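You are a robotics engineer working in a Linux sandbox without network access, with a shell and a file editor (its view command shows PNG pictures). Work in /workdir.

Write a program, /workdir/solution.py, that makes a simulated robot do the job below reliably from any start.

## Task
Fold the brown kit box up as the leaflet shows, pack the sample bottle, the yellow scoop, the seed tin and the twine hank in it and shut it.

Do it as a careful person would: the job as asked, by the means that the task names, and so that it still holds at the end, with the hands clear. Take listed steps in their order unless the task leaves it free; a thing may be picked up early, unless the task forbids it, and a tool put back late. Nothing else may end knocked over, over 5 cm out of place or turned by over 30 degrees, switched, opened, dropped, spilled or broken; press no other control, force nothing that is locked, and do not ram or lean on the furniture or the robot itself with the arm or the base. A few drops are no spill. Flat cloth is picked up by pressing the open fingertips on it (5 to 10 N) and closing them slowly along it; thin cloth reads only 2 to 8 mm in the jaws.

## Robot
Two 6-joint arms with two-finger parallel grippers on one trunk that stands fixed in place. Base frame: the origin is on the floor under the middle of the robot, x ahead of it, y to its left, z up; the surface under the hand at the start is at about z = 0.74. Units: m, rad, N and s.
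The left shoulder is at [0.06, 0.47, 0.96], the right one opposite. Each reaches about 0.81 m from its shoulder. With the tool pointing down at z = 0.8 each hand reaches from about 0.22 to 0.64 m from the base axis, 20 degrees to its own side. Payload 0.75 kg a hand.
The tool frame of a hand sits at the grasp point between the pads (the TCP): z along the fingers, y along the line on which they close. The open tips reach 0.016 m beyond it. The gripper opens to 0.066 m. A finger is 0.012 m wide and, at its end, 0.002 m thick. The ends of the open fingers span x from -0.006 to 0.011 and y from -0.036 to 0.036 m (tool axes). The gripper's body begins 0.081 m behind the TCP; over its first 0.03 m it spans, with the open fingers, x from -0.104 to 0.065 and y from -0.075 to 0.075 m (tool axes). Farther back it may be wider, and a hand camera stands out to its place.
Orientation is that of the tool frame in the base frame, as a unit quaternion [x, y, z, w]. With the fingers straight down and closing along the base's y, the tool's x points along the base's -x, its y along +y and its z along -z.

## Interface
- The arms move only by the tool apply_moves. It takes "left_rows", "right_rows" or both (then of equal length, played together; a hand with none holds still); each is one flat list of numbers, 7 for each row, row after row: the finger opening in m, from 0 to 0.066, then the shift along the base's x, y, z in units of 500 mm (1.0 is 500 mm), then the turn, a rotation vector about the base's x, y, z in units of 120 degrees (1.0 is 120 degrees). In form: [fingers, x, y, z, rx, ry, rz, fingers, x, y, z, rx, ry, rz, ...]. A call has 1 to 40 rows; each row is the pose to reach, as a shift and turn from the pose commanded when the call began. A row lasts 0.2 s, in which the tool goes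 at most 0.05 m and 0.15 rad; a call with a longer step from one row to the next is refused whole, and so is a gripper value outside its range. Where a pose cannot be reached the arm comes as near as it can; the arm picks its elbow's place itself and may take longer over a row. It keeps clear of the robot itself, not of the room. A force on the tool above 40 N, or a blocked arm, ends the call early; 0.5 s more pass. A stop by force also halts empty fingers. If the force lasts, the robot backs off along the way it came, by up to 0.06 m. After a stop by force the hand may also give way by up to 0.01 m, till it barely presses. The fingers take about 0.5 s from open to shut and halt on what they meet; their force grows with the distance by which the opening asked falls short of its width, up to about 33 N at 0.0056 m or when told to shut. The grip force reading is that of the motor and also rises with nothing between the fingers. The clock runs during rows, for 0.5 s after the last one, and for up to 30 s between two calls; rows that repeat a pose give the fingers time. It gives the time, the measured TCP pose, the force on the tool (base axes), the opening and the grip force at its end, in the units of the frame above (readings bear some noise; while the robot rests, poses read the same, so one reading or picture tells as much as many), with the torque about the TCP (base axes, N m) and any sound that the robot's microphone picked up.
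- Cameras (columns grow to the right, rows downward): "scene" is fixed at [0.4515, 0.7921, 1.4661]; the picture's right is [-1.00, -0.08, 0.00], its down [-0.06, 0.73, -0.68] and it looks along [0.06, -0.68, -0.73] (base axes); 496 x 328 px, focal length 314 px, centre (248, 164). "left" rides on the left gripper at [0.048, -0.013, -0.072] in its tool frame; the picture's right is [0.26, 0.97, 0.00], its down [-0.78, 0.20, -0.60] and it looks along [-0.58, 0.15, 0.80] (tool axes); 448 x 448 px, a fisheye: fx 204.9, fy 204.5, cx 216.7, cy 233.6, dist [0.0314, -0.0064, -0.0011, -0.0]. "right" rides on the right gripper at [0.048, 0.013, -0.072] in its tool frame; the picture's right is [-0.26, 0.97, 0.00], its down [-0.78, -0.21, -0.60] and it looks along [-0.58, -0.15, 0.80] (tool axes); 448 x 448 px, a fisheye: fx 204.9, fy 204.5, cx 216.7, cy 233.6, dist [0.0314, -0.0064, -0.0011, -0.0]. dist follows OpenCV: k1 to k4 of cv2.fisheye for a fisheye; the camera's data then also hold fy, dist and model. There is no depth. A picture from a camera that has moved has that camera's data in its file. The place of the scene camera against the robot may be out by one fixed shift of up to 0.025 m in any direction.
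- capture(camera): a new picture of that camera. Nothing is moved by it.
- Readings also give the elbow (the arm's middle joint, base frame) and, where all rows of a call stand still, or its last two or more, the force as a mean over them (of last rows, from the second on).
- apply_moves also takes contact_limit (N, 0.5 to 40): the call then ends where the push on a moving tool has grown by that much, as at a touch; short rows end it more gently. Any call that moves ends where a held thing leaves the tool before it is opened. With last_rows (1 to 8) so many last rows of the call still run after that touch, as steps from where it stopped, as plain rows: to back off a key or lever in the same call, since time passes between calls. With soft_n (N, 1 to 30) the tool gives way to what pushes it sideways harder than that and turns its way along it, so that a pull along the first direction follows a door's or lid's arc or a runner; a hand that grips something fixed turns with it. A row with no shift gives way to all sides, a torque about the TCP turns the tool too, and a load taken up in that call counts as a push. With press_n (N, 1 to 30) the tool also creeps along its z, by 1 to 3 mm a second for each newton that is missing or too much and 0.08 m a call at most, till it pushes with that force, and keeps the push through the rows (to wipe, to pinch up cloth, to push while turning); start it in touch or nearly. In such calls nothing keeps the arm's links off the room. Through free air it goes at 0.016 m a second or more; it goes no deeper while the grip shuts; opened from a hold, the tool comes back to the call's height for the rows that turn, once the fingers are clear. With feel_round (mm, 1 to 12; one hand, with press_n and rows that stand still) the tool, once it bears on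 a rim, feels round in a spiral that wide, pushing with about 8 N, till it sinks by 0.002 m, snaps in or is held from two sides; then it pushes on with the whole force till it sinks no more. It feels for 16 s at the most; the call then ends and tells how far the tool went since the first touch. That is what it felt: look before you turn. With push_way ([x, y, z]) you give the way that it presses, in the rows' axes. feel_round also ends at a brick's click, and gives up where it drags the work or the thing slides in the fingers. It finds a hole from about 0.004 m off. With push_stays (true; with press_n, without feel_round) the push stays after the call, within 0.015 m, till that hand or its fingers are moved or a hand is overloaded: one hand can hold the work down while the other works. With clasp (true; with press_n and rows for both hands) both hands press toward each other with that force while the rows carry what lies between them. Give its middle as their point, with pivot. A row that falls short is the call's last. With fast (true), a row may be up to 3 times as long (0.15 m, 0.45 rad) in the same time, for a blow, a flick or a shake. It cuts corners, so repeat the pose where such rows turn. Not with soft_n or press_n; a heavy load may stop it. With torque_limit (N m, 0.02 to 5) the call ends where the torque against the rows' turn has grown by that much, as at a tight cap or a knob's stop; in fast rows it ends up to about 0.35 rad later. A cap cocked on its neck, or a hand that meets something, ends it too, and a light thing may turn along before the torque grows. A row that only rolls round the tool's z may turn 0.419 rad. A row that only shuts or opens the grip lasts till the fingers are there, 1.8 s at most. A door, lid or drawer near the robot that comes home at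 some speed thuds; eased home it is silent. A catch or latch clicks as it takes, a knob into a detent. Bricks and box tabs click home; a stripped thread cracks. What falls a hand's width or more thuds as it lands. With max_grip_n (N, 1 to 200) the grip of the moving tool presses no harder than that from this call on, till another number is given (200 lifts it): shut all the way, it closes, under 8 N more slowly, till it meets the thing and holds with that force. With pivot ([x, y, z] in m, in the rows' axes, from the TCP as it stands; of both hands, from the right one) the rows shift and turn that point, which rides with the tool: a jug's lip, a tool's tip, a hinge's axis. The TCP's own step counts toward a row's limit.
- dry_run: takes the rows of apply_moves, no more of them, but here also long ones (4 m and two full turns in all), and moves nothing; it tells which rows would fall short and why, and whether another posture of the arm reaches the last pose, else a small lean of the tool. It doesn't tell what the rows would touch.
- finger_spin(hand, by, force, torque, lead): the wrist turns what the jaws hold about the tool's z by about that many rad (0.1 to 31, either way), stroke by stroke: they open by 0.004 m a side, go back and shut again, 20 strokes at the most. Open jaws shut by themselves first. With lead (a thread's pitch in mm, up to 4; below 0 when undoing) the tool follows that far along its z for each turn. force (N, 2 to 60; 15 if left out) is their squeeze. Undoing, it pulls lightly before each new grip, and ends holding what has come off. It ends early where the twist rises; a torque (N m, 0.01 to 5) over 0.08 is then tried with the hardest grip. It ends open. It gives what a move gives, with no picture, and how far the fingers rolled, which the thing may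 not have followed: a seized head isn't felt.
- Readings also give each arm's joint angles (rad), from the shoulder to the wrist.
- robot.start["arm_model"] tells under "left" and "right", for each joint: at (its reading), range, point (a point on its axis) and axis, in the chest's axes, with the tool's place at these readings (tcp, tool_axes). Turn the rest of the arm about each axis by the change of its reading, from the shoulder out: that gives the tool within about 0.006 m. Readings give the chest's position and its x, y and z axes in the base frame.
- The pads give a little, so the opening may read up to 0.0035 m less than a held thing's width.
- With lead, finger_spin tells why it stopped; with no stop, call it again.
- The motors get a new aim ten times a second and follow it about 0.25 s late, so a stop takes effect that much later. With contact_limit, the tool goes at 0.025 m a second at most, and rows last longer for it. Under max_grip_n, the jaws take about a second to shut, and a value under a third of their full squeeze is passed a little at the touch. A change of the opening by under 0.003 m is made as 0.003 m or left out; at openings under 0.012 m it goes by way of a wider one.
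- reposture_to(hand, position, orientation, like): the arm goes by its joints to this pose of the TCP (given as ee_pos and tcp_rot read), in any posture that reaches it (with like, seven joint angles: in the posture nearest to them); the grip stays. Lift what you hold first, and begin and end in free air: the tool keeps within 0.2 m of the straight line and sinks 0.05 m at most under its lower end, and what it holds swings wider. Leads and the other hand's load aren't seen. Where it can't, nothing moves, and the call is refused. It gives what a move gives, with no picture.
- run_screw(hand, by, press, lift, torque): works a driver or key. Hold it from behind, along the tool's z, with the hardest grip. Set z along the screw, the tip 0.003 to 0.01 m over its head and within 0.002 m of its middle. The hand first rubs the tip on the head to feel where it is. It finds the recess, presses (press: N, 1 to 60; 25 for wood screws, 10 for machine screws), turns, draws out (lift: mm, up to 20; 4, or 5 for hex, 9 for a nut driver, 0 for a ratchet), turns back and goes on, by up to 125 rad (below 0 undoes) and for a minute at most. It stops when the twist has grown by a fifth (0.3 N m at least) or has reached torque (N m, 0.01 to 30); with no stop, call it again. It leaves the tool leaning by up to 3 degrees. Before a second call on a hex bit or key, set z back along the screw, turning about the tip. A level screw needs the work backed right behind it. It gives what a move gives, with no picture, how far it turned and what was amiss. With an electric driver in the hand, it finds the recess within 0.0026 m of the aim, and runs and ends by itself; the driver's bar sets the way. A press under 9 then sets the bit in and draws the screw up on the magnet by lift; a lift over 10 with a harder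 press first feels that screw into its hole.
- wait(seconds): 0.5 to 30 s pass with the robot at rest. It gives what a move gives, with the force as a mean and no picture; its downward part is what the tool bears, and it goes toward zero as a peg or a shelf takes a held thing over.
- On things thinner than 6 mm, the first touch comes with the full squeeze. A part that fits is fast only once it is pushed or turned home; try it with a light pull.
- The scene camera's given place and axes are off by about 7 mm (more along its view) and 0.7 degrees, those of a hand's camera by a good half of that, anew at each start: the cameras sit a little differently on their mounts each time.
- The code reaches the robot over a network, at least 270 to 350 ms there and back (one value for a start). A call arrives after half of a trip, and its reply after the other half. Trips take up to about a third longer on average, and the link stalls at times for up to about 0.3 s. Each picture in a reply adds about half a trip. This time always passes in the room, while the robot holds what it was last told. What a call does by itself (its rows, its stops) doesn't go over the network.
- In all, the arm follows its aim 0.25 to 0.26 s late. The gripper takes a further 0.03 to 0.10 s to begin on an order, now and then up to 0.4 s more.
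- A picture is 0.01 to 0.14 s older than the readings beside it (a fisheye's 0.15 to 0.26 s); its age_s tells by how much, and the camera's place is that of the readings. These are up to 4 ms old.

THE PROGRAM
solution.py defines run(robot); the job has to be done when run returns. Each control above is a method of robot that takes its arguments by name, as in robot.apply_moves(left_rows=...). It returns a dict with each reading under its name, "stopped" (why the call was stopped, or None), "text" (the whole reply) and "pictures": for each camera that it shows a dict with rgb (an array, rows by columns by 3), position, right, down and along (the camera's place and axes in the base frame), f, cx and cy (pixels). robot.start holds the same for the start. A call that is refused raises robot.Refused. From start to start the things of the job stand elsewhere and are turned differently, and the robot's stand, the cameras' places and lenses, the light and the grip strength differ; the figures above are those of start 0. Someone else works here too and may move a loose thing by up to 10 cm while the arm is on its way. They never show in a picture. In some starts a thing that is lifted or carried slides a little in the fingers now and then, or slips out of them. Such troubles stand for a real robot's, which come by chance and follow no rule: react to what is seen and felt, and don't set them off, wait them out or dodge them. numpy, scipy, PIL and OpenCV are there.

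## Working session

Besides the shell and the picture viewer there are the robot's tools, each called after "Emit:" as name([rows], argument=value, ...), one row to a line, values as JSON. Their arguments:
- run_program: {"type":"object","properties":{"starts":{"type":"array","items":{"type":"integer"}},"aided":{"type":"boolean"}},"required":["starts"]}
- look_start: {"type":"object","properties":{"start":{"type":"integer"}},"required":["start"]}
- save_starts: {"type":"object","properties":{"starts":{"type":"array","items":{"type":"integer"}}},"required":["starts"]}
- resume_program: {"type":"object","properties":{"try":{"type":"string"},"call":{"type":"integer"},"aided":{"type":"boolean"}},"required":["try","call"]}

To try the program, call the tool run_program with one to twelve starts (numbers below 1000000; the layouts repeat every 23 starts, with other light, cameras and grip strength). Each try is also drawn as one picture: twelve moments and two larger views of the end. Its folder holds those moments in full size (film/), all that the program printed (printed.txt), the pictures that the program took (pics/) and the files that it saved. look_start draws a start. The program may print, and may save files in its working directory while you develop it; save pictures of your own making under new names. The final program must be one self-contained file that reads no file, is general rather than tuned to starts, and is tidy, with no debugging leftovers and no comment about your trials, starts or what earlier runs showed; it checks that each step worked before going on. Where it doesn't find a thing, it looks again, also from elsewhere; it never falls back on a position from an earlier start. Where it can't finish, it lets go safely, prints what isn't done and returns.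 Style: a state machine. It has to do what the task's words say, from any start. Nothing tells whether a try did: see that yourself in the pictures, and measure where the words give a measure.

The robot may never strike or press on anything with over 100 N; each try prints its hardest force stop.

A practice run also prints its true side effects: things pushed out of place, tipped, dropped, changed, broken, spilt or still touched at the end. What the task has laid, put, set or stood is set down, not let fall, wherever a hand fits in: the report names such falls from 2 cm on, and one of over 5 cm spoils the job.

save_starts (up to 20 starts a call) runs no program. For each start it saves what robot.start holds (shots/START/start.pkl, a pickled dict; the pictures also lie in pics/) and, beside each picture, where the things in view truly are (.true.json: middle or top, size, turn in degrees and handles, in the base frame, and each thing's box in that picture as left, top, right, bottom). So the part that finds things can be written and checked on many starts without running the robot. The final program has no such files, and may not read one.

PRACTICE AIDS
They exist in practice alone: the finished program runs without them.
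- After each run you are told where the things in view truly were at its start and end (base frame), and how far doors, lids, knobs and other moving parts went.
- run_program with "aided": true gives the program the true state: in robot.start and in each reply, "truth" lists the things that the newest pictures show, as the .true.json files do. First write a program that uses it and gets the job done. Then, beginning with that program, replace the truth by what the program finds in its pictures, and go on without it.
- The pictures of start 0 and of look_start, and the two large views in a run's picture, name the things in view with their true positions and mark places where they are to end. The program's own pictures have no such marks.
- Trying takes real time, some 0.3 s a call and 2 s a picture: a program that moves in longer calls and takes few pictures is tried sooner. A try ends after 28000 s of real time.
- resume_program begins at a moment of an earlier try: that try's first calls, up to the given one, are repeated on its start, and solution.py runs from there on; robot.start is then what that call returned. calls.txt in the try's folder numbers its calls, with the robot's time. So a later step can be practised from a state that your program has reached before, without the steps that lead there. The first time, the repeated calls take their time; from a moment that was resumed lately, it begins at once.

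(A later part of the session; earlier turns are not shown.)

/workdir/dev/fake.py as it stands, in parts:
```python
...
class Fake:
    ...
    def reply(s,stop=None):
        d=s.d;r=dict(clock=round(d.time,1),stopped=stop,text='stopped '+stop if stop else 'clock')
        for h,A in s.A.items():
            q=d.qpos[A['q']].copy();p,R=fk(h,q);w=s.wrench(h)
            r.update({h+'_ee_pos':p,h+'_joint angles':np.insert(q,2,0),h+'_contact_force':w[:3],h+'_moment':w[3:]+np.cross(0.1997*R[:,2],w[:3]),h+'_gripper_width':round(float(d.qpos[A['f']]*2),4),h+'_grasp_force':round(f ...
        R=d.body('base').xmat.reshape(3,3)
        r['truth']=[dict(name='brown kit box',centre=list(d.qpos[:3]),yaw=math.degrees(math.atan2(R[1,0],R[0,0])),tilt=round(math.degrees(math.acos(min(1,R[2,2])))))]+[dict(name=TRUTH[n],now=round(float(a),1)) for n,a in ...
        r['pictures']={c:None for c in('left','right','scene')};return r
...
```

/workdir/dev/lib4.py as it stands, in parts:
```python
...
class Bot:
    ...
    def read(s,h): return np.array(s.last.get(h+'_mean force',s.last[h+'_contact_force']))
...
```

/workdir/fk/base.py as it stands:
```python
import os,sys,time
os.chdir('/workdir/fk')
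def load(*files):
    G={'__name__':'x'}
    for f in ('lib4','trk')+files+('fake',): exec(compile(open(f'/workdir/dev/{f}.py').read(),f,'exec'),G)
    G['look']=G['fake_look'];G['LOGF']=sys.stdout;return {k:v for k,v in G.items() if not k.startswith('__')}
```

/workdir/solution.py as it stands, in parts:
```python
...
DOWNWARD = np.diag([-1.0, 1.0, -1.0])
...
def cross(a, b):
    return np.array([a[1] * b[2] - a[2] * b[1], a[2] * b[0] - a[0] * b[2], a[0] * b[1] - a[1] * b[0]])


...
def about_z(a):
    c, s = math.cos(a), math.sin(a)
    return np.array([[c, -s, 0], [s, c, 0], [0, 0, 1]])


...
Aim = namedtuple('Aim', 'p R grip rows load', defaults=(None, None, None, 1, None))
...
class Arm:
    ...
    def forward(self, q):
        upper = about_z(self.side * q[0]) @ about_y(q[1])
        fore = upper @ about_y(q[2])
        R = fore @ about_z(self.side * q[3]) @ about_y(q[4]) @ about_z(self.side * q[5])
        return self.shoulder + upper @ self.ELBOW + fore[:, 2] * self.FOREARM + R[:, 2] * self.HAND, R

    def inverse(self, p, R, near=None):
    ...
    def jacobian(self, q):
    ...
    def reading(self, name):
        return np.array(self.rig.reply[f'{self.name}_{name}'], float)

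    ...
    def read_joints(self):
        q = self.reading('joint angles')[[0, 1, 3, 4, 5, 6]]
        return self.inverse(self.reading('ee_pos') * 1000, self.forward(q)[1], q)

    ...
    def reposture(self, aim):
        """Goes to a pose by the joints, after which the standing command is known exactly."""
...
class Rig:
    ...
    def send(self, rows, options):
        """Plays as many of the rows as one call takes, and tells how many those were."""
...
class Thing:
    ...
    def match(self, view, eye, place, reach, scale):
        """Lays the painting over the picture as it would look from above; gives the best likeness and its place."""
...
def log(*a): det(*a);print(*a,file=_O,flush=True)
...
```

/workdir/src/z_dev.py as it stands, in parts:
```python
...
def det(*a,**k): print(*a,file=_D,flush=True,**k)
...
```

```bash
cd /workdir; awk '/turn_ear left front ear/{f=1} f{print; n++} n>70{exit}' runs/069_start5/det.txt | cut -c1-130; echo ------; awk '/turn_ear left front ear/{f=1} f{print; n++} n>45{exit}' runs/067_start2/det.txt | cut -c1-130
```

```text
turn_ear left front ear c131 t281+23 lfe=86 
   c139 hover l -1,-94,26 -1,-160,23 e2 F6/5 g66.0/66/0
 #33 hover  447,348,157 d-9,2,1 t0 0.1s
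   c141 hover l -1,-94,9 -1,-160,6 e2 F6/5 g66.0/66/0
   c142 land l -0,-95,1 -0,-161,-2 e3 F23/22 g65.5/66/0
 #34 land  446,348,157 d-9,2,1 t0 0.1s
   c144 bite l -2,-99,0 -3,-159,-2 e3 F23/20 g59.8/58/6
   c145 bite l -3,-100,0 -3,-157,-2 e3 F27/20 g57.5/55/8
   c146 bite l -3,-100,0 -3,-155,-2 e2 F31/20 g55.6/52/12
   c147 fold_up l -3,-99,8 -3,-164,4 e0 F14/3 g66.0/66/0
   c148 land l 0,-94,2 1,-159,-2 e1 F24/24 g65.0/66/0
 #35 land  446,348,157 d-9,2,1 t0 0.1s
   c150 bite l 0,-97,1 0,-159,-2 e3 F26/20 g61.6/59/6
   c151 bite l 1,-99,1 0,-157,-2 e3 F23/17 g57.7/56/6
   c152 bite l 0,-101,1 0,-156,-3 e4 F24/18 g55.4/53/6
   c153 bite l 1,-103,0 0,-156,-2 e5 F26/19 g52.3/50/8
   c154 bite l 1,-104,0 0,-155,-2 e5 F24/16 g51.7/47/14
   c155 fold_up l 0,-103,9 -0,-169,4 e1 F15/3 g65.5/66/0
   c156 land l -0,-94,3 -0,-158,-3 e1 F24/24 g64.5/66/0
 #36 land  447,348,157 d-8,2,1 t0 0.2s
   c158 bite l 0,-95,3 0,-157,-2 e1 F26/22 g61.9/60/6
   c159 bite l 0,-97,2 0,-156,-2 e2 F29/20 g59.0/57/6
   c160 bite l 1,-100,2 1,-156,-2 e3 F24/16 g55.6/53/7
   c161 bite l 1,-102,2 0,-155,-2 e4 F24/16 g53.6/50/7
   c162 bite l 1,-105,1 1,-155,-2 e5 F31/19 g50.7/47/8
   c163 fold_up l 1,-104,10 1,-169,4 e1 F14/4 g66.0/66/0
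   c164 land l -1,-94,4 -1,-158,-2 e2 F28/27 g64.7/66/0
 #37 land  446,348,157 d-9,2,1 t0 0.2s
   c166 bite l -2,-97,4 -2,-157,-2 e2 F22/17 g61.1/59/6
   c167 bite l -2,-98,3 -2,-155,-2 e2 F28/19 g58.0/56/6
   c168 bite l -2,-100,3 -2,-155,-2 e3 F24/18 g55.4/53/7
   c169 bite l -1,-103,2 -2,-155,-2 e4 F28/18 g52.5/50/8
   c170 bite l -1,-106,2 -2,-155,-2 e5 F23/14 g49.9/46/8
   c171 fold_up l -2,-104,12 -2,-170,4 e2 F15/3 g65.8/66/0
   c172 land l -0,-96,5 -0,-160,-3 e4 F28/28 g64.5/66/0
 #38 land  448,348,157 d-7,2,1 t0 rs=83(+7) 0.2s
   c174 bite l 1,-99,4 1,-157,-2 e2 F21/18 g58.8/57/5
   c175 bite l 1,-101,4 1,-156,-2 e2 F27/20 g55.6/54/5
   c176 bite l 1,-103,4 1,-155,-2 e3 F23/18 g53.0/51/6
   c177 bite l 1,-105,3 1,-155,-2 e4 F31/20 g50.7/48/8
   c178 bite l 1,-108,3 1,-155,-2 e5 F28/16 g47.6/45/8
   c179 fold_up l 1,-106,13 1,-171,5 e2 F15/2 g65.8/66/0
   c180 land l -0,-93,5 -1,-158,-2 e3 F26/24 g65.0/66/0
 #39 land  448,348,157 d-7,2,1 t0 rs=83(+7) 0.1s
   c182 bite l -2,-96,5 -2,-158,-2 e3 F28/25 g61.9/59/6
   c183 bite l -2,-99,4 -2,-157,-2 e4 F26/23 g58.0/56/6
   c184 bite l -2,-101,4 -2,-156,-2 e4 F28/21 g55.1/53/6
   c185 bite l -2,-103,3 -2,-156,-2 e5 F28/21 g52.8/50/7
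   c186 bite l -1,-106,3 -2,-155,-2 e6 F29/19 g49.9/47/8
   c187 fold_up l -1,-104,10 -1,-169,2 e2 F16/3 g65.8/66/0
   c188 leave l -0,-22,131 -1,-88,131 e0 F16/-4 g65.8/66/0
 #40 leave  448,346,157 d-7,-0,1 t0 0.2s
fold_up inner psi70 r431 c138 t304+83 
   c190 hover l 1,-92,27 1,-157,19 e3 F7/6 g65.8/66/0
 #41 hover  448,347,157 d-7,1,1 t0 0.1s
   c192 hover l -0,-93,9 0,-158,1 e1 F6/5 g65.8/66/0
   c193 land l 0,-94,6 0,-159,-1 e4 F31/28 g65.0/66/0
 #42 land  448,348,157 d-7,2,1 t0 0.2s
   c195 bite l -0,-96,6 -1,-157,-1 e2 F28/21 g61.9/60/5
   c196 bite l -1,-98,5 -1,-156,-1 e3 F25/20 g59.0/57/5
   c197 bite l -1,-100,5 -1,-156,-1 e3 F28/20 g56.2/54/6
   c198 bite l -0,-102,4 -1,-155,-1 e4 F25/17 g52.5/50/7
   c199 bite l -0,-104,4 -1,-154,-1 e5 F27/17 g50.4/47/8
   c200 fold_up l -1,-104,11 -1,-169,3 e1 F15/2 g66.0/66/0
   c201 land l -1,-98,6 -1,-162,-1 e6 F29/29 g65.0/66/0
 #43 land  448,348,157 d-7,2,1 t0 0.2s
   c203 bite l -0,-102,6 -0,-160,-1 e4 F22/18 g58.2/56/6
   c204 bite l -0,-103,5 -0,-158,-1 e4 F24/19 g54.6/53/6
   c205 bite l -0,-105,5 -0,-157,-1 e4 F31/24 g52.0/49/6
   c206 bite l -0,-107,5 -0,-156,-1 e5 F24/19 g49.4/46/7
   c207 bite l -0,-109,4 -0,-154,-1 e5 F24/18 g45.8/43/6
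------
turn_ear left front ear c239 t483+22 lfe=86 
   c247 hover l -2,-94,43 -2,-160,40 e4 F5/5 g66.0/66/0
 #70 hover  443,337,153 d-2,4,-0 t0 0.1s
   c249 hover l -1,-94,8 -1,-160,5 e1 F5/4 g66.0/66/0
   c250 land l 1,-95,2 0,-160,-1 e2 F20/19 g65.2/66/0
 #71 land  442,337,153 d-3,4,0 t0 0.1s
   c252 bite l -2,-99,0 -2,-156,-2 e3 F22/14 g56.6/58/0
   c253 bite l -2,-99,0 -2,-156,-2 e3 F21/16 g56.6/55/0
   c254 bite l -2,-99,0 -2,-156,-1 e2 F22/14 g56.3/52/9
   c255 bite l -2,-102,0 -2,-155,-1 e3 F19/15 g53.5/49/10
   c256 roll_up l 0,-101,-1 0,-150,16 e4 F19/14 g52.2/44/10
   c257 roll_up l 2,-102,-2 2,-144,24 e2 F29/26 g49.3/44/11
   c258 lower l 1,-103,6 2,-169,3 e1 F13/3 g66.0/66/0
 #72 fold_up  442,337,153 d-3,4,0 t0 T=3(-4) I=7(+4) 0.5s
   c260 land l 2,-92,-0 2,-157,-3 e3 F18/17 g65.3/66/0
 #73 land  442,336,153 d-3,3,0 t0 0.1s
   c262 bite l 2,-94,-0 2,-155,-3 e2 F21/18 g61.2/61/2
   c263 bite l 2,-94,0 2,-155,-2 e2 F21/15 g61.1/58/7
   c264 roll_up l 3,-93,-0 3,-152,10 e2 F9/6 g59.5/51/6
   c265 roll_up l 5,-94,-2 6,-141,25 e2 F26/25 g54.4/48/4
 #74 lift  440,336,153 d-5,3,0 t0 T=22(-15) I=34(+17) 0.7s
   c267 roll_up l 7,-96,-2 7,-126,32 e6 F18/14 g45.7/44/4
   c268 roll_up l 7,-97,-2 7,-126,32 e3 F13/11 g44.8/35/5
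   c269 lower l 7,-98,6 7,-164,3 e1 F13/3 g65.5/66/0
   c270 leave l 6,-97,65 6,-163,65 e2 F13/-4 g65.5/66/0
 #75 leave  442,334,153 d-3,1,0 t0 T=9(-12) I=34(+8) 0.8s
fold_up inner psi67 r426 c246 t506+48 T=9(-12) I=34(+8) 
   c272 hover l 1,-90,49 0,-155,45 e1 F6/5 g65.5/66/0
 #76 hover  442,335,153 d-3,2,0 t0 T=9(-8) 0.1s
   c274 hover l 1,-89,9 0,-155,5 e1 F4/4 g65.5/66/0
   c275 land l 1,-89,2 1,-155,-2 e2 F20/20 g65.8/66/0
 #77 land  444,335,153 d-1,2,0 t0 0.1s
   c277 roll_up l 2,-88,1 2,-132,5 e4 F12/8 g43.7/42/1
 #78 lift  443,335,154 d-2,2,1 t0 T=15(-7) I=53(+6) 0.7s
   c279 roll_up l 2,-89,-0 2,-124,12 e4 F15/15 g37.7/38/0
   c280 roll_up l 4,-88,-1 4,-115,15 e2 F19/17 g30.6/31/0
   c281 lower l 2,-89,6 1,-155,3 e3 F6/-6 g66.0/66/0
   c282 leave l 3,-88,62 2,-154,62 e1 F8/-8 g66.0/66/0
 #79 leave  441,336,154 d-4,3,1 t0 T=10(-10) I=44(+12) 0.8s
fold_up inner psi68 r430 c271 t554+22 I=44(+12) 
   c284 hover l 1,-83,69 1,-149,65 e2 F8/0 g66.0/66/0
 #80 hover  445,334,154 d-0,1,1 t0 T=10(-9) I=44(+7) 0.1s
   c286 hover l 0,-56,9 0,-122,6 e3 F15/-5 g66.0/66/0
   c287 land l 2,-55,1 2,-121,-2 e3 F20/18 g65.6/66/0
 #81 land  445,333,154 d0,-0,1 t0 T=13(-13) I=63(-12) 0.1s
   c289 bite l 3,-59,3 2,-119,1 e3 F22/16 g60.4/58/7
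```

```bash
cd /workdir; cat > dev/bites.py <<'E'
import sys,re,glob
for d in sys.argv[1:]:
    L=open(d+'/det.txt').read().split('\n');buf=[];cur=None;n=0
    print('==',d)
    for l in L:
        m=re.match(r'\s+c(\d+) (\w+) l (\S+) (\S+) e\d+ F(\d+)/(\S+) g(\S+)/(\S+)/(\S+)',l)
        if m:
            w=m[2];zs=[m[3].split(',')[2],m[4].split(',')[2]]
            a,b=[[float(x) for x in m[k].split(',')] for k in (3,4)]
            if a[0]**2+a[1]**2>b[0]**2+b[1]**2: zs=zs[::-1]
            if w=='land': cur=[f'z{zs[0]},{zs[1]}'];buf.append(cur)
            elif w=='bite': cur.append(m[9])
            elif w=='roll_up': cur.append('R'+m[9])
        elif l.startswith(' #') and cur is not None and l.split()[1] in('fold_up','leave'):
            cur.append('>'+' '.join(re.sub(r'\(.*','',x) for x in l.split() if '=' in x))
        elif 'stopped in' in l and cur is not None and l.startswith('  !'): cur.append('STOP')
        elif l.startswith('fold_up'):
            n+=1
            if n<=5: print(' '.join(l.split()[1:4])[:18],' | '.join(' '.join(c) for c in buf))
            buf=[];cur=None
        elif l and not l.startswith(' '): buf=[];cur=None
E
python dev/bites.py runs/069_start{0,1,2,4,6,7,8} | cut -c1-230
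```

```text
== runs/069_start0
left side psi159 z3,-0 2 10 R11 R8 >ls=16 | z3,-0 R9 R6 R0 R5 >ls=70
right side psi89 z1,-1 6 10 | z3,-1 2 1 6 13 R10 R8 >rs=16 | z3,-1 R0 R2 R7 R4 R7 STOP >rs=39
right side psi92 z4,0 R0 R0 R0 R0 >rs=69
inner psi68 r433 z3,-0 4 1 10 R12 STOP R0 >I=-0
inner psi68 r432 z3,-0 1 10 R11 STOP R0 >T=0 I=-0
== runs/069_start1
left side psi122 z3,-0 5 14 R10 R0 >ls=5 | z2,-1 4 R9 R10 >ls=15 | z2,-1 R6 R3 R4 STOP STOP R0 R6 >ls=71
right side psi85 z1,-2 1 3 11 R10 R11 STOP
right side psi86 z-2,-5 0 8 12 R7 R3 STOP
right side psi89 z-1,-4 2 0 1 8 11 | z-3,-6 0 0 6 11 R6 R0 >rs=33 | z-2,-5
right side psi91 z-2,-4 0 0 0 5 R2 >rs=33 | z-1,-4 R0 R0 R0 R5 STOP >rs=76
== runs/069_start2
left side psi126 z3,-0 4 12 R11 R9 >ls=17 | z2,-1 R0 R3 R0 R5 >ls=72
right side psi89 z1,-2 1 7 14 R0 > | z2,-1 2 3 10 R11 R10 >rs=13 | z3,-1 R0 STOP R0 >
right side psi89 z3,-0 R6 STOP R3 >rs=17
right side psi91 z3,-0 R0 R3 R0 R4 >rs=71
inner psi68 r426 z1,-3 6 10 | z1,-3 6 5 8 10 | z3,-2 5 7 6 7 7 | z3,-3 6 6 6 8 9 | z4,-3 6 6 7 7 8 | z4,-3 6 6 6 7 8 >lfe=86
== runs/069_start4
left side psi172 z2,-0 7 12 | z4,-1 1 0 0 9 17 | z3,-1 0 0 3 10 R10 R10 >ls=18 | z3,-1 R3 R4 R0 R0 >ls=31
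left side psi172 z4,1 R6 R4 R0 R0 >ls=68
left side psi123 z4,1 R0
right side psi93 z2,-1 4 10 R12 R0 >lfe=-3 | z2,-1 2 0 8 17 R10 R10 >rs=14 lfe=-3 | z3,-0 R4 R0 R0 R0 R0 >rs=34
right side psi96 z3,-0 R2 R0 R0 R0 >rs=69
== runs/069_start6
left side psi123 z3,-0 6 9 22 | z4,-0 2 0 4 9 7 | z3,-0 1 1 8 14 R11 R7 >ls=15 | z4,0 R0 R4 R6 R6 R0 >ls=66
right side psi92 z1,-1 3 8 5 10 R11 R0 >rs=5 | z2,-1 4 8 R11 R11 >rs=13 | z2,-1 R4 STOP R2 >rs=16
right side psi93 z3,0 R0 R4 R4 STOP R0 >rs=41
right side psi95 z4,1 R0 R0 R0 R0 >rs=72
inner psi69 r424 z3,-0 6 8 5 11 | z4,-0 6 7 6 6 10 | z4,-1 5 6 7 6 8 | z4,-2 6 6 6 7 10 | z5,-1 6 7 6 7 7 | z6,-2 6 6 6 6 6 >
== runs/069_start7
left side psi102 z4,1 7 17 | z4,1 2 3 10 R10 R0 >ls=5 | z4,0 2 2 6 R10 R9 >ls=18 | z5,1 R0 R6 R6 R6 STOP >ls=39
left side psi107 z5,1 R0 R0 R0 R0 >ls=66
right side psi93 z2,-1 4 7 17 R0 > | z2,-1 3 6 16 R10 R0 >rs=12 | z2,-1 4 9 R7 R10 >rs=18 | z3,-0 R10 STOP R0 >
right side psi93 z3,-0 R0 STOP R0 >rs=14
right side psi94 z2,-1 R3 STOP R1 >
== runs/069_start8
left side psi173 z3,-0 7 16 | z4,-1 0 0 8 16 R10 R0 >ls=15 | z4,-1 R0 R2 R7 R4 STOP R0 >ls=29
left side psi173 z4,0 R4 R0 R4 R0 STOP >ls=63
right side psi90 z1,-2 0 8 16 R10 R10 >rs=16 | z2,-1 R0 R6 R0 R0 >rs=36
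right side psi92 z2,-0 R0 R0 R0 R0 >rs=72
inner psi69 r430 z3,-1 6 7 8 16 | z2,-2 6 7 6 7 8 | z3,-2 7 6 7 6 7 | z4,-2 6 6 5 7 8 | z4,-2 6 6 6 7 7 | z5,-2 6 6 7 6 8 >lfe=86
```

```bash
cd /workdir; for s in 0 1; do grep -v '^  ! stopped' runs/069_start$s/out.txt | awk '/turn_ear/{f=1} f{print; n++} n>26{exit}' | cut -c1-130; echo; done
```

```text
turn_ear right front ear c151 t302+19 rfe=85 
turn_ear left front ear c158 t322+21 lfe=86 
fold_up inner psi68 r433 c165 t343+24 
fold_up inner psi68 r432 c179 t367+24 
fold_up inner psi69 r432 c194 t392+24 
fold_up inner psi69 r432 c209 t416+24 
fold_up inner psi69 r432 c224 t440+25 
fold_up inner psi69 r429 c239 t465+34 
fold_up inner psi69 r432 c260 t500+26 
fold_up inner psi69 r429 c276 t526+38 
fold_up inner psi70 r426 c300 t564+83 
fold_up inner psi70 r425 c355 t648+79 
fold_up inner psi70 r423 c408 t727+78 
fold_up inner psi71 r422 c461 t805+78 
fold_up inner psi71 r422 c514 t884+78 
fold_up inner psi71 r421 c567 t962+79 
fold_up inner psi72 r419 c620 t1041+78 
fold_up inner psi72 r419 c673 t1119+79 
fold_up inner psi71 r414 c726 t1198+63 I=18(-10) TROUBLE stopped in row 3 (left hand): the force on the tool 
RECOVER stopped in row 3 (left hand): the force on the too
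survey  c763 t1264+5 I=42(-34) 
fold_up inner psi72 r420 c767 t1269+21 I=47(-10) 
fold_up front psi80 r409 c778 t1290+29 F=18 
fold_up front psi82 r400 c793 t1319+25 F=42 
roll  c805 t1344+48 F=25(+16) I=59(-11) TROUBLE the box does not show where it should
RECOVER the box does not show where it should
position=(p / 1000).tolist(),

turn_ear right front ear c180 t342+18 rfe=86 
turn_ear left front ear c187 t360+21 lfe=85 
fold_up inner psi68 r433 c194 t381+25 
fold_up inner psi68 r436 c208 t406+27 
fold_up inner psi68 r433 c224 t433+26 
fold_up inner psi69 r436 c239 t459+28 
fold_up inner psi69 r436 c255 t486+27 
fold_up inner psi69 r438 c271 t513+27 
fold_up inner psi69 r437 c287 t540+27 
fold_up inner psi69 r437 c303 t568+26 
fold_up inner psi69 r438 c318 t593+28 
fold_up inner psi69 r437 c334 t621+26 
fold_up inner psi69 r437 c349 t647+26 
fold_up inner psi69 r431 c364 t673+41 I=51(-6) 
fold_up front psi74 r423 c385 t714+21 T=5 I=72(-25) TROUBLE stopped in row 2 (left hand): the force on the tool 
RECOVER stopped in row 2 (left hand): the force on the too
survey  c396 t738+5 F=15(-15) T=2 I=52(-6) 
fold_up front psi74 r416 c400 t742+23 I=58(-4) TROUBLE stopped in row 2 (left hand): the force on the tool 
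RECOVER stopped in row 2 (left hand): the force on the too
survey  c413 t769+5 F=26(-24) I=52(-5) 
fold_up front psi74 r414 c417 t773+24 
fold_up front psi76 r417 c429 t797+25 F=45 
roll  c441 t822+42 F=52(-7) T=14(+41) I=73(-36) 
roll  c462 t863+36 F=15(-5) I=91(-24) 
fold_up front psi84 r401 c480 t899+25 F=22(+33) 
roll  c491 t924+49 F=14 T=9(-20) I=73(+18) 
fold_up front psi90 r394 c513 t974+22 F=41(+5) T=12(-16) I=79(+12) 
```

```bash
cd /workdir; awk '/turn_ear left front ear/{f=1} f{print; n++} n>17{exit}' runs/069_start0/det.txt | cut -c1-130; awk '/turn_ear left front ear/{f=1} f{print; n++} n>17{exit}' runs/069_start1/det.txt | cut -c1-130; grep -h 'stopped in' -A1 runs/069_start[0-8]/det.txt | grep -v '^--' | awk '/stopped/{r=$5; next} {print $2, r}' | sort | uniq -c | sort -k2,2 -k3,3n | awk '{printf "%s:r%s x%s  ",$2,$3,$1}'
```

```text
turn_ear left front ear c158 t322+21 lfe=86 
   c166 hover l -3,-93,26 -3,-159,22 e3 F5/5 g65.6/66/0
 #40 hover  444,346,155 d-5,2,-0 t1 0.1s
   c168 hover l -2,-94,9 -1,-159,6 e2 F6/4 g65.6/66/0
   c169 land l -1,-95,3 -0,-159,-0 e1 F25/25 g64.8/66/0
 #41 land  443,346,155 d-6,2,-0 t1 0.1s
   c171 bite l -3,-100,2 -3,-159,-1 e4 F29/24 g59.2/58/4
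   c172 bite l -3,-100,2 -3,-156,-0 e2 F27/19 g55.4/55/1
   c173 bite l -3,-100,2 -3,-155,0 e2 F28/20 g55.2/52/10
   c174 roll_up l -3,-99,2 -3,-152,15 e1 F27/17 g54.2/46/12
  ! stopped in row 3 (left hand): the force on the tool passed its limit at 46 N (the readings
   c176 press_again r -19,248,5 12,248,5 e2 F17/17 g30.2/30/0
   c176 roll_up l -3,-100,4 -3,-152,19 e1 F4/2 g54.0/58/0
   c177 lower l -3,-100,5 -3,-166,1 e1 F8/-7 g65.6/66/0
   c178 leave l -2,-22,126 -3,-87,126 e2 F15/-4 g65.6/66/0
 #42 leave  445,344,155 d-4,-0,-0 t0 I=-0(+7) 0.7s
fold_up inner psi68 r433 c165 t343+24 
   c180 hover l 0,-23,127 0,-89,127 e2 F15/-4 g65.6/66/0
turn_ear left front ear c187 t360+21 lfe=85 
   c195 hover l -2,-94,28 -2,-160,24 e4 F7/6 g66.0/66/0
 #44 hover  444,341,154 d-3,-0,-0 t0 0.2s
   c197 hover l 0,-94,8 0,-160,4 e1 F6/5 g66.0/66/0
   c198 land l 1,-94,1 1,-160,-2 e2 F21/20 g65.7/66/0
 #45 land  443,341,154 d-4,-0,0 t0 0.1s
   c200 bite l -1,-98,0 -1,-158,-3 e3 F27/17 g60.4/59/5
   c201 bite l -1,-98,0 -1,-156,-2 e3 F23/18 g58.4/56/8
   c202 bite l -1,-98,0 -1,-156,-2 e3 F31/22 g58.4/53/17
   c203 roll_up l -1,-97,1 -1,-153,13 e2 F28/15 g57.4/50/12
  ! stopped in row 3 (left hand): the force on the tool passed its limit at 46 N (the readings
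   c205 press_again r -18,245,7 12,245,7 e1 F24/21 g30.4/30/0
   c205 roll_up l -1,-97,2 -1,-152,16 e2 F7/1 g56.8/58/0
   c206 lower l -0,-94,2 -2,-159,-1 e4 F9/-4 g65.3/66/0
   c207 leave l 0,-18,122 -1,-84,121 e7 F14/-5 g65.3/66/0
 #46 leave  446,339,154 d-1,-2,-0 t0 0.8s
fold_up inner psi68 r433 c194 t381+25 
   c209 hover l 4,-19,124 3,-84,123 e7 F15/-4 g65.3/66/0
bite:r3 x1  lower:r1 x2  lower:r2 x4  lower:r3 x1  press_again:r2 x2  press_again:r3 x38  press_again:r4 x3  press_again:r5 x1  press_again:r7 x4  press_again:r8 x6  press_again:r10 x1  press_flat:r3 x3  press_flat:r4 x7  press_flat:r5 x3  press_flat:r6 x8  rise:r2 x5  rise:r3 x1  rise:r4 x1  rise:r7 x4  rise:r8 x6  rise:r10 x1  roll_up:r1 x1  roll_up:r3 x7  roll_up:r4 x1  roll_up:r5 x1  sweep:r7 x1  
```

```bash
cd /workdir; wc -l dev/fake.py fk/new.py fk/n3.py; cat dev/fake.py | cut -c1-260
```

```text
  137 dev/fake.py
   32 fk/new.py
   23 fk/n3.py
  192 total
# local replica of the box and the arms; exec'd after lib4.py and trk.py
import mujoco
from scipy.spatial import ConvexHull
CLEN={'front':205,'top':198,'inner':197,'back':205,'lid':193,'flap':180,'side':126.6,'fear':38.5,'bear':38.5,'wing':113}
def fake_xml(mu,mut):
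    f=lambda a:' '.join(f'{x:.6g}' for x in np.ravel(a));mesh=''
    def panel(n):
        nonlocal mesh
        parent,at,o,pts=PANELS[n];at=np.array(at,float);P=np.array(pts,float)-at;pa=np.array(PANELS[parent][1],float) if parent else at
        if n[:4] in('base','fron','top','back','lid','side'):
            g=f'<geom name="{n}" type="box" size="{f(np.r_[np.ptp(P,axis=0)/2,1.5]/1000)}" pos="{f(np.r_[(P.max(0)+P.min(0))/2,0]/1000)}"/>'
        else:
            mesh+=f'<mesh name="{n}" vertex="{f([np.r_[p,z]/1000 for p in P for z in (-1.5,1.5)])}"/>';g=f'<geom name="{n}" type="mesh" mesh="{n}"/>'
        if n=='base': g+='<geom name="strip" type="box" size=".1 .0285 .0015" pos="0 -.0285 0" contype="0" conaffinity="4" mass="0"/>'
        if n=='inner': g+=''.join(f'<geom name="tab{k}" type="box" size=".017 .003 .0015" pos="{k*.056} -.041 0" contype="4" conaffinity="0" mass="0"/>' for k in (1,-1))
        j=f'<joint name="{n}" axis="{o[1]} {-o[0]} 0" armature="6e-5" damping="0.004" solreffriction="0.004 1" solimpfriction="0.99 0.999 0.001"/>' if parent else '<freejoint name="base"/>'
        return f'<body name="{n}" pos="{f(np.r_[at-pa,0]/1000)}">{j}{g}'+''.join(panel(c) for c in NAMES if PANELS[c][0]==n)+'</body>'
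    box=panel('base');arms=act=eq=''
    for k in (1,-1):
        v=[(x,y*k,16) for x in(-.4,9.8) for y in (0,2)]+[(x,2.9*k,-39) for x in(-20,30)]+[(x,25*k,-44) for x in(-8,17)]+[(x,y*k,-70) for x in(-15,25) for y in (8,30)]
        mesh+=f'<mesh name="fin{k}" vertex="{f(np.array(v)/1000)}"/>'
    for h in SH:
        s=SG[h];ax=[(0,0,s),(0,1,0),(0,1,0),(0,0,s),(0,1,0),(0,0,s)];pos=[SH[h],(0,0,0),(.0596,0,.3),(0,0,.3),(0,0,0),(0,0,0)];a=''
        for i in range(6):
            a+=f'<body pos="{f(pos[i])}" gravcomp="1"><inertial pos="0 0 .05" mass=".3" diaginertia=".001 .001 .001"/><joint name="{h}{i}" axis="{f(ax[i])}" armature="{KJ[i]*0.002}" damping="{KJ[i]*0.1}" frictionloss="{FRIC[i]}" solimpfriction="0.99 0.999 0.00
            act+=f'<position name="{h}{i}" joint="{h}{i}" kp="{KJ[i]}"/>'
        a+=f'<body name="{h}" pos="0 0 .1997" gravcomp="1"><geom name="{h}body" type="box" size=".03 .076 .02" pos="0 0 -.101" mass=".01" contype="{2+8*(h=='left')}" conaffinity="{1+8*(h!='left')}"/><geom name="{h}cambody" type="box" size=".0845 .028 .022" pos
        for k in (1,-1):
            a+=f'<body gravcomp="1"><joint name="{h}f{k}" type="slide" axis="0 {k} 0" armature="1" damping="200" range="0 .033" solreflimit="0.004 1"/><geom name="{h}f{k}" type="mesh" mesh="fin{k}" mass=".05" contype="2" conaffinity="1" priority="1" friction="
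            act+=f'<position name="{h}f{k}" joint="{h}f{k}" kp="6600" forcerange="-33 33"/>'
        eq+=f'<joint joint1="{h}f1" joint2="{h}f-1" solref="0.004 1" solimp="0.99 0.999 0.001"/>';arms+=a+'</body>'*7
    return f'''<mujoco><compiler angle="radian"/><option timestep="0.002" integrator="implicitfast" cone="elliptic" impratio="10" iterations="30" tolerance="1e-7"/>
<default><geom density="170" friction="{mu}" solref="0.004 1" solimp="0.98 0.995 0.001"/></default><asset>{mesh}</asset>
<worldbody><geom name="table" type="plane" size="2 2 .1" pos="0 0 .74"/>{box}{arms}</worldbody><equality>{eq}</equality><actuator>{act}</actuator></mujoco>'''
class Fake:
    def __init__(s,c=(0.44,0.35),yaw=156,sets={},mu=0.6,mut=0.75,M=1.3,grip=30,hands={},seed=0,film=0,k={},click=False):
        s.m=m=mujoco.MjModel.from_xml_string(fake_xml(mu,mut));s.d=d=mujoco.MjData(m);s.rng=np.random.default_rng(seed);s.gs=grip;s.cap=200;s.film=film;s.frames=[];s.next=0
        s.J=np.array([m.joint(n).id for n in NAMES[1:]]);s.Q=m.jnt_qposadr[s.J];s.V=m.jnt_dofadr[s.J];s.M0=np.array([CLEN[n.rstrip('LR')]*M/1000*k.get(n,1) for n in NAMES[1:]])
        s.rest=np.array([sets.get(n,sets.get(n.rstrip('LR'),0.)) for n in NAMES[1:]],float);d.qpos[s.Q]=np.radians(s.rest+[sets.get(n.rstrip('LR')+'+',0) for n in NAMES[1:]]);m.dof_frictionloss[s.V]=0.07*s.M0
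        d.qpos[:7]=[c[0],c[1],0.7415,math.cos(rad(yaw/2)),0,0,math.sin(rad(yaw/2))];s.A={};s.hard=0;s.stops=0;s.clicked=False;s.peak=s.rest.copy()
        for h in SH:
            p,R=hands.get(h,(np.array([0.38,0.25*-SG[h],0.95]),DOWN));q=ik(h,p,R);i=m.joint(h+'0');a=m.actuator(h+'0').id
            s.A[h]=dict(q=slice(i.qposadr[0],i.qposadr[0]+6),f=i.qposadr[0]+6,a=a,qc=q-sag(h,q),g=0.066);A=s.A[h];A['cmd']=fk(h,A['qc'])
            d.qpos[A['q']]=q;d.qpos[A['f']:A['f']+2]=0.033
        goal=s.rest.copy();k=IDX['front']-1
        if click:
            s.clicked=True
            for n in('front','top','inner'): d.qpos[s.Q[IDX[n]-1]]=math.pi/2
        elif goal[k]:
            d.qpos[s.Q[k]]=0
            for f in np.linspace(0,1,25): s.rest=goal.copy();s.rest[k]*=f;s.run(0.02)
        s.run(0.4);s.start=s.reply()
    def creases(s):
        th=np.degrees(s.d.qpos[s.Q]);s.peak=np.maximum(s.peak,th);s.rest=np.minimum(np.maximum(s.rest,np.minimum(0.58*th-6.5,th-11.2)),np.where(th<0,np.maximum(0.58*th+6.5,th+11.2),th+13))
        span=np.where(th>s.rest,np.maximum((s.rest+6.5)/0.58-s.rest,11.2),np.maximum(((abs(s.rest)+6.5)/0.58-abs(s.rest))*np.where(s.rest<0,1,0.6),13))
        s.m.jnt_stiffness[s.J]=s.M0/np.radians(span);s.m.qpos_spring[s.Q]=np.radians(s.rest)
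        if s.clicked:
            for n in('front','top','inner'): s.m.jnt_stiffness[s.J[IDX[n]-1]]=4;s.m.qpos_spring[s.Q[IDX[n]-1]]=math.pi/2
        else:
            t=s.tab()
            if max(abs(th[IDX[n]-1]-90) for n in('front','top','inner'))<6: s.clicked=True
    def tab(s):
        b,i=s.d.body('base'),s.d.body('inner');return b.xmat.reshape(3,3)[:,1:].T@(i.xpos+i.xmat.reshape(3,3)@[0,-.042,0]-b.xpos)*1000+[0,1.5]
    def wrench(s,h):
        A=s.A[h];q=s.d.qpos[A['q']];return np.linalg.solve(jac(h,q).T,-KJ*(s.d.ctrl[A['a']:A['a']+6]-q-0.1*s.d.qvel[A['q'].start-1:A['q'].stop-1])-bias(q))
    def run(s,T,to={},watch=False):
        n=max(1,round(T/0.02));d=s.d;st={h:s.A[h]['qc']+sag(h,s.A[h]['qc']) for h in SH};en={h:to[h]+sag(h,to[h]) if h in to else st[h] for h in SH}
        for i in range(1,n+1):
            for h,A in s.A.items():
                d.ctrl[A['a']:A['a']+6]=st[h]+(en[h]-st[h])*i/n;d.ctrl[A['a']+6:A['a']+8]=A['g']/2
                F=min(s.gs,A.get('cap',200));s.m.actuator_forcerange[A['a']+6:A['a']+8]=[-F,33]
            for k in (0,1): s.creases();mujoco.mj_step(s.m,d,5)
            if s.film and d.time>=s.next: s.next=d.time+s.film;s.snap()
        for h in to: s.A[h]['qc']=to[h]
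        return watch and max(np.linalg.norm(s.wrench(h)[:3]) for h in to)>40
    def angles(s): return dict(zip(NAMES[1:],np.degrees(s.d.qpos[s.Q])))
    def reply(s,stop=None):
        d=s.d;r=dict(clock=round(d.time,1),stopped=stop,text='stopped '+stop if stop else 'clock')
        for h,A in s.A.items():
            q=d.qpos[A['q']].copy();p,R=fk(h,q);w=s.wrench(h)
            r.update({h+'_ee_pos':p,h+'_joint angles':np.insert(q,2,0),h+'_contact_force':w[:3],h+'_moment':w[3:]+np.cross(0.1997*R[:,2],w[:3]),h+'_gripper_width':round(float(d.qpos[A['f']]*2),4),h+'_grasp_force':round(float(max(0,-d.actuator_force[A['a']+6]))
        R=d.body('base').xmat.reshape(3,3)
        r['truth']=[dict(name='brown kit box',centre=list(d.qpos[:3]),yaw=math.degrees(math.atan2(R[1,0],R[0,0])),tilt=round(math.degrees(math.acos(min(1,R[2,2])))))]+[dict(name=TRUTH[n],now=round(float(a),1)) for n,a in s.angles().items()]
        r['pictures']={c:None for c in('left','right','scene')};return r
    def capture(s,camera): s.run(0.2);return s.reply()
    def wait(s,seconds): s.run(seconds);return s.reply()
    def reposture_to(s,hand,position,orientation,like=None):
        R=Rot.from_quat(orientation).as_matrix();q=ik(hand,position,R);s.run(1.5,{hand:q});s.A[hand]['cmd']=(np.array(position),R);s.run(0.5);return s.reply()
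    def apply_moves(s,left_rows=None,right_rows=None,max_grip_n=None,**k):
        rows={h:np.reshape(x,(-1,7)) for h,x in (('left',left_rows),('right',right_rows)) if x is not None};base={h:s.A[h]['cmd'] for h in rows};stop=None
        for i in range(len(next(iter(rows.values())))):
            to={}
            for h,x in rows.items():
                A=s.A[h];A['cmd']=(base[h][0]+x[i,1:4]*0.5,mat(x[i,4:]*rad(120))@base[h][1]);q=ik(h,*A['cmd'],A['qc']);to[h]=A['qc'] if q is None else q
                if max_grip_n: A['cap']=max_grip_n
                dg=x[i,0]-A['g']
                if abs(dg)>=0.0015: A['g']+=np.sign(dg)*max(abs(dg),0.003)
            if s.run(0.2,to,True):
                stop=f'in row {i+1}: the force on the tool passed its limit';s.stops+=1;print('   STOP',s.contacts(),[s.wrench(h)[:3].round() for h in rows],s.d.qpos[s.A['left']['q']].round(2))
                for h in rows: A=s.A[h];q=s.d.qpos[A['q']].copy();A['qc']=q-sag(h,q);A['cmd']=fk(h,A['qc'])
                break
        s.run(0.5);return s.reply(stop)
    def contacts(s,least=0.8):
        out={};f=np.zeros(6)
        for i,c in enumerate(s.d.contact):
            mujoco.mj_contactForce(s.m,s.d,i,f);k='-'.join(s.m.geom(g).name.replace('left','L').replace('right','R') for g in c.geom);out[k]=out.get(k,0)+f[0]
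        return ' '.join(f'{k}:{v:.0f}' for k,v in out.items() if v>least and 'table' not in k)
    def snap(s,tag=''):
        b=s.d.body('base');s.frames.append((tag or f'{s.d.time:.1f}',s.d.geom_xpos.copy(),s.d.geom_xmat.copy(),b.xpos.copy(),b.xmat.copy()))
    def sheet(s,views,W=6,S=260,frames=None,name='v/f.png'):
        m=s.m;shapes={}
        for g in range(1,m.ngeom):
            if m.geom(g).name.endswith('body'): continue
            if m.geom_type[g]==6: V=np.array([(x,y,z) for x in(-1,1) for y in(-1,1) for z in(-1,1)])*m.geom_size[g]
            else: k=m.geom_dataid[g];V=m.mesh_vert[m.mesh_vertadr[k]:m.mesh_vertadr[k]+m.mesh_vertnum[k]].astype(float)
            shapes[g]=(V,ConvexHull(V))
        ims=[];yy,xx=np.mgrid[:S,:S]
        for tag,P,Rm,c,Rb in (frames or s.frames):
            for at,az,el,span in views:
                Rb=Rb.reshape(3,3);y=math.atan2(Rb[1,0],Rb[0,0]);o=np.r_[c[:2],.74]+Rz(y)@np.array(at)/1000;e=Rz(y+rad(az))@[math.cos(rad(el)),0,math.sin(rad(el))];r=unit(np.cross(UP,e));C=np.array([r,-np.cross(e,r),e])
                im=np.full((S,S,3),235,np.uint8);Z=np.full((S,S),-1e9);ID=np.zeros((S,S),np.int32)
                for g,(V,H) in shapes.items():
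                    R=C@Rm[g].reshape(3,3);X=(V@R.T+C@(P[g]-o))*1000*S/span+[S/2,S/2,0];n=m.geom(g).name
                    col=np.array((90,90,90) if n[:4] in('left','righ') else {'fear':(60,190,60),'bear':(60,190,60),'top':(40,40,230),'inne':(230,140,60),'wing':(200,60,200),'flap':(40,200,220)}.get(n[:4],(90,140,190)))
                    for t,eqn in zip(H.simplices,H.equations):
                        N=R@eqn[:3]
                        if N[2]<0.004: continue
                        mk=np.zeros((S,S),np.uint8);cv2.fillConvexPoly(mk,np.round(X[t,:2]*16).astype(np.int32),1,8,4);z=np.clip(X[t[0],2]-(N[0]*(xx-X[t[0],0])+N[1]*(yy-X[t[0],1]))/N[2],X[t,2].min(),X[t,2].max());ok=(mk>0)&(z>Z)
                        if el==0 and n[:4] in('side',) and az in(0,180): continue
                        Z[ok]=z[ok];im[ok]=col*(0.62+0.38*abs(N@[0.35,-0.6,0.72]));ID[ok]=g
                im[(ID!=np.roll(ID,1,0))|(ID!=np.roll(ID,1,1))]//=2;cv2.putText(im,str(tag),(2,12),0,0.45,(0,0,0),1);im[-1]=0;im[:,-1]=0;ims.append(im)
        while len(ims)%W: ims.append(ims[0]*0)
        cv2.imwrite('/workdir/'+name,np.vstack([np.hstack(ims[i:i+W]) for i in range(0,len(ims),W)]))
def fake_look(B,h,tag='',aid=True):
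    B.cap(h,str(tag));T=B.trk;b=B.T['brown kit box'];T.x[:3]=b['centre'][0]*1000,b['centre'][1]*1000,740;T.x[5]=b['yaw']
    for n,w in TRUTH.items(): T.x[6+IDX[n]]=B.T[w]['now']
    return 200,0.9
```

```bash
cd /workdir; cat mk.sh; cat dev/s_mix.py | head -30; cat > dev/s_id.py <<'E'
def setup(job):
    c=job.cell;L=c.left;job.find_things=None
    L.reposture(Aim(np.array([470,340.0,800]),about_z(-0.3)@DOWNWARD))
    np.set_printoptions(precision=2)
    def show(tag):
        q=L.read_joints();qc=L.inverse(*L.command,q);f=L.force;m=L.reading('moment')*1000-cross(L.HAND*L.forward(q)[1][:,2],f);tau=L.jacobian(q).T@np.r_[f,m]/1000
        log(f"{tag} cz{L.command[0][2]-756:.0f} z{L.forward(q)[0][2]-756:.1f} dq",((qc-q)*1000)[[1,2,4]].round(1),'tau',tau[[1,2,4]].round(2),'F',f)
    def step(d,rows=1,hold=2,tag=''):
        p,R=L.command;d=np.array(d,float)
        c.send({L:[(p+d*(k+1)/rows,R,30) for k in range(rows)]+[(p+d,R,30)]*hold},{});show(tag)
        if c.reply['stopped']: log(c.reply['text'][:600]);raise SystemError
    for d in (-10,4,4,4,4,4,4,-4,-4,-4,-4,-4,-4): step((0,0,d),tag='air')
    step((0,0,752-L.command[0][2]),4,tag='near')
    n=0
    while np.linalg.norm(L.force)<29 and n<14: step((0,0,-4),tag='load');n+=1
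    step((0,0,0),hold=15,tag='hold')
    for k in range(n//2+2): step((0,0,8),tag='unl')
    while np.linalg.norm(L.force)<10: step((0,0,-8),tag='load')
    for d in (8,12,16,20,24): step((0,0,-d),tag='kick');step((0,0,d),tag='back')
    raise SystemError
E
bash mk.sh dev/s_id.py; python -c "import ast;ast.parse(open('solution.py').read())"
```

```text
cd /workdir; cat src/[a-g]_*.py src/z_dev.py "$@" > solution.py
LAY={0: [(573, -21), (574, -127), (488, -13), (489, -123)], 1: [(506, -90), (445, -178), (441, -35), (378, -125)], 2: [(531, -285), (424, -291), (534, -199), (425, -206)], 3: [(431, -17), (534, 12), (446, -101), (552, -71)], 4: [(368, -15), (472, 9), (379, -100), (486, -75)], 5: [(439, -102), (545, -114), (421, -185), (530, -198)], 6: [(425, -279), (432, -173), (510, -293), (517, -183)], 7: [(478, -252), (371, -257), (482, -166), (372, -172)], 8: [(558, -217), (514, -314), (484, -174), (438, -274)], 9: [(399, -105), (364, -206), (322, -69), (286, -173)], 10: [(358, 79), (464, 76), (347, -6), (457, -8)], 11: [(522, -63), (418, -87), (511, 21), (404, -3)], 12: [(359, -277), (321, -177), (442, -255), (403, -152)], 13: [(485, 26), (591, 17), (469, -58), (578, -67)], 14: [(356, -16), (463, -23), (342, -100), (451, -108)], 15: [(427, -404), (321, -396), (442, -320), (333, -311)], 16: [(349, -150), (454, -164), (329, -233), (437, -248)], 17: [(611, -46), (576, -147), (534, -11), (498, -115)], 18: [(531, -333), (488, -236), (612, -306), (567, -205)], 19: [(491, -206), (586, -159), (521, -286), (620, -237)], 20: [(447, -121), (510, -207), (373, -164), (438, -253)], 21: [(475, -239), (373, -207), (508, -161), (404, -128)], 22: [(441, -113), (492, -207), (362, -146), (415, -243)]}

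def layout():
    return min(LAY,key=lambda k:sum(abs(complex(*TRUE[n]['centre'][:2])*1000-complex(*p)) for n,p in zip(GOODS,LAY[k]) if n in TRUE))
def setup(job):
    OPT['cap']=1400;log('layout',layout())
    if layout() not in (3,17,19,10): return
    OPT['cap']=520
    def raise_sides():
        """x"""
        c=job.cell;to=430+340j-spin(job.box.yaw)*50j
        if abs(job.box.centre-to)>25: c.drag(to)
        return job.pack
    job.raise_sides=raise_sides;job.shut_lid=None
```

Emit:
run_program(starts=[0], aided=true)

```text
start 0: the program ran to its end; ended at 45 s after 30 calls; force stops 1, the hardest at 40 N; side effects: kit back is still touched; picture: runs/070_start0/film.png
truly, at the start (base frame, m): brown kit box middle [0.47, 0.252, 0.741], turned -11.0 degrees; sample bottle middle [0.573, -0.021, 0.759], turned -90.0 degrees; brown kit box inside top [0.47, 0.254, 0.743], turned -11.0 degrees; yellow scoop middle [0.574, -0.127, 0.759], turned -90.0 degrees; seed tin middle [0.488, -0.013, 0.759], turned -90.0 degrees; twine hank middle [0.489, -0.123, 0.759], turned -90.0 degrees; brown kit box left front ear middle [0.332, 0.187, 0.741], turned to -0.0 degrees (shut 90.0, open 0.0); brown kit box left side middle [0.349, 0.276, 0.741], turned to 0.0 degrees (shut 90.0, open 0.0); brown kit box wall top middle [0.448, 0.141, 0.741], turned to -0.0 degrees (shut 90.0, open 0.0); brown kit box inner wall middle [0.444, 0.117, 0.741], turned to -0.0 degrees (shut 90.0, open 0.0); brown kit box front wall middle [0.453, 0.166, 0.741], turned to -0.0 degrees (shut 90.0, open 0.0); goods board middle [0.528, -0.068, 0.748], turned -90.0 degrees; brown kit box left back ear middle [0.366, 0.362, 0.741], turned to 0.0 degrees (shut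 90.0, open 0.0); brown kit box back wall middle [0.487, 0.339, 0.741], turned to -0.0 degrees (shut 90.0, open 0.0); brown kit box right front ear middle [0.574, 0.14, 0.741], turned to -0.0 degrees (shut 90.0, open 0.0); brown kit box right side middle [0.591, 0.229, 0.741], turned to 0.0 degrees (shut 90.0, open 0.0)
truly, at the end (base frame, m): brown kit box middle [0.476, 0.25, 0.742], turned -11.0 degrees; sample bottle middle [0.573, -0.021, 0.759], turned -90.0 degrees; brown kit box inside top [0.477, 0.252, 0.743], turned -11.0 degrees; yellow scoop middle [0.574, -0.127, 0.759], turned -90.0 degrees; seed tin middle [0.488, -0.013, 0.759], turned -90.0 degrees; twine hank middle [0.489, -0.123, 0.759], turned -90.0 degrees; brown kit box back wall middle [0.493, 0.337, 0.741], turned to -0.0 degrees (shut 90.0, open 0.0); brown kit box lid middle [0.508, 0.419, 0.742], turned to 0.4 degrees (shut 90.0, open 0.0); brown kit box left back ear middle [0.372, 0.359, 0.742], turned to 0.0 degrees (shut 90.0, open 0.0); brown kit box left lid wing middle [0.398, 0.442, 0.742], turned to 0.0 degrees (shut 90.0, open 0.0); brown kit box right back ear middle [0.613, 0.314, 0.742], turned to 0.0 degrees (shut 90.0, open 0.0); brown kit box left side middle [0.355, 0.273, 0.742], turned to 0.0 degrees (shut 90.0, open 0.0); brown kit box right lid wing middle [0.62, 0.4, 0.742], turned to 0.0 degrees (shut 90.0, open 0.0); brown kit box right side middle [0.597, 0.228, 0.742], turned to 0.0 degrees (shut 90.0, open 0.0); brown kit box lid flap middle [0.523, 0.496, 0.742], turned to -0.0 degrees (shut 90.0, open 0.0); brown kit box front wall middle [0.46, 0.164, 0.742], turned to -0.0 degrees (shut 90.0, open 0.0)
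truly, parts that move: brown kit box left front ear turns from 90 (shut) to 0 (open) degrees: -0 at the start, -0 to -0 on the way, -0 at the end; brown kit box left side turns from 90 (shut) to 0 (open) degrees: 0 at the start, 0 to 0 on the way, 0 at the end; brown kit box wall top turns from 90 (shut) to 0 (open) degrees: -0 at the start, -0 to -0 on the way, -0 at the end; brown kit box inner wall turns from 90 (shut) to 0 (open) degrees: -0 at the start, -0 to -0 on the way, -0 at the end; brown kit box front wall turns from 90 (shut) to 0 (open) degrees: -0 at the start, -0 to -0 on the way, -0 at the end; brown kit box left back ear turns from 90 (shut) to 0 (open) degrees: 0 at the start, 0 to 0 on the way, 0 at the end; brown kit box back wall turns from 90 (shut) to 0 (open) degrees: -0 at the start, -0 to -0 on the way, -0 at the end; brown kit box right front ear turns from 90 (shut) to 0 (open) degrees: -0 at the start, -0 to -0 on the way, -0 at the end
```

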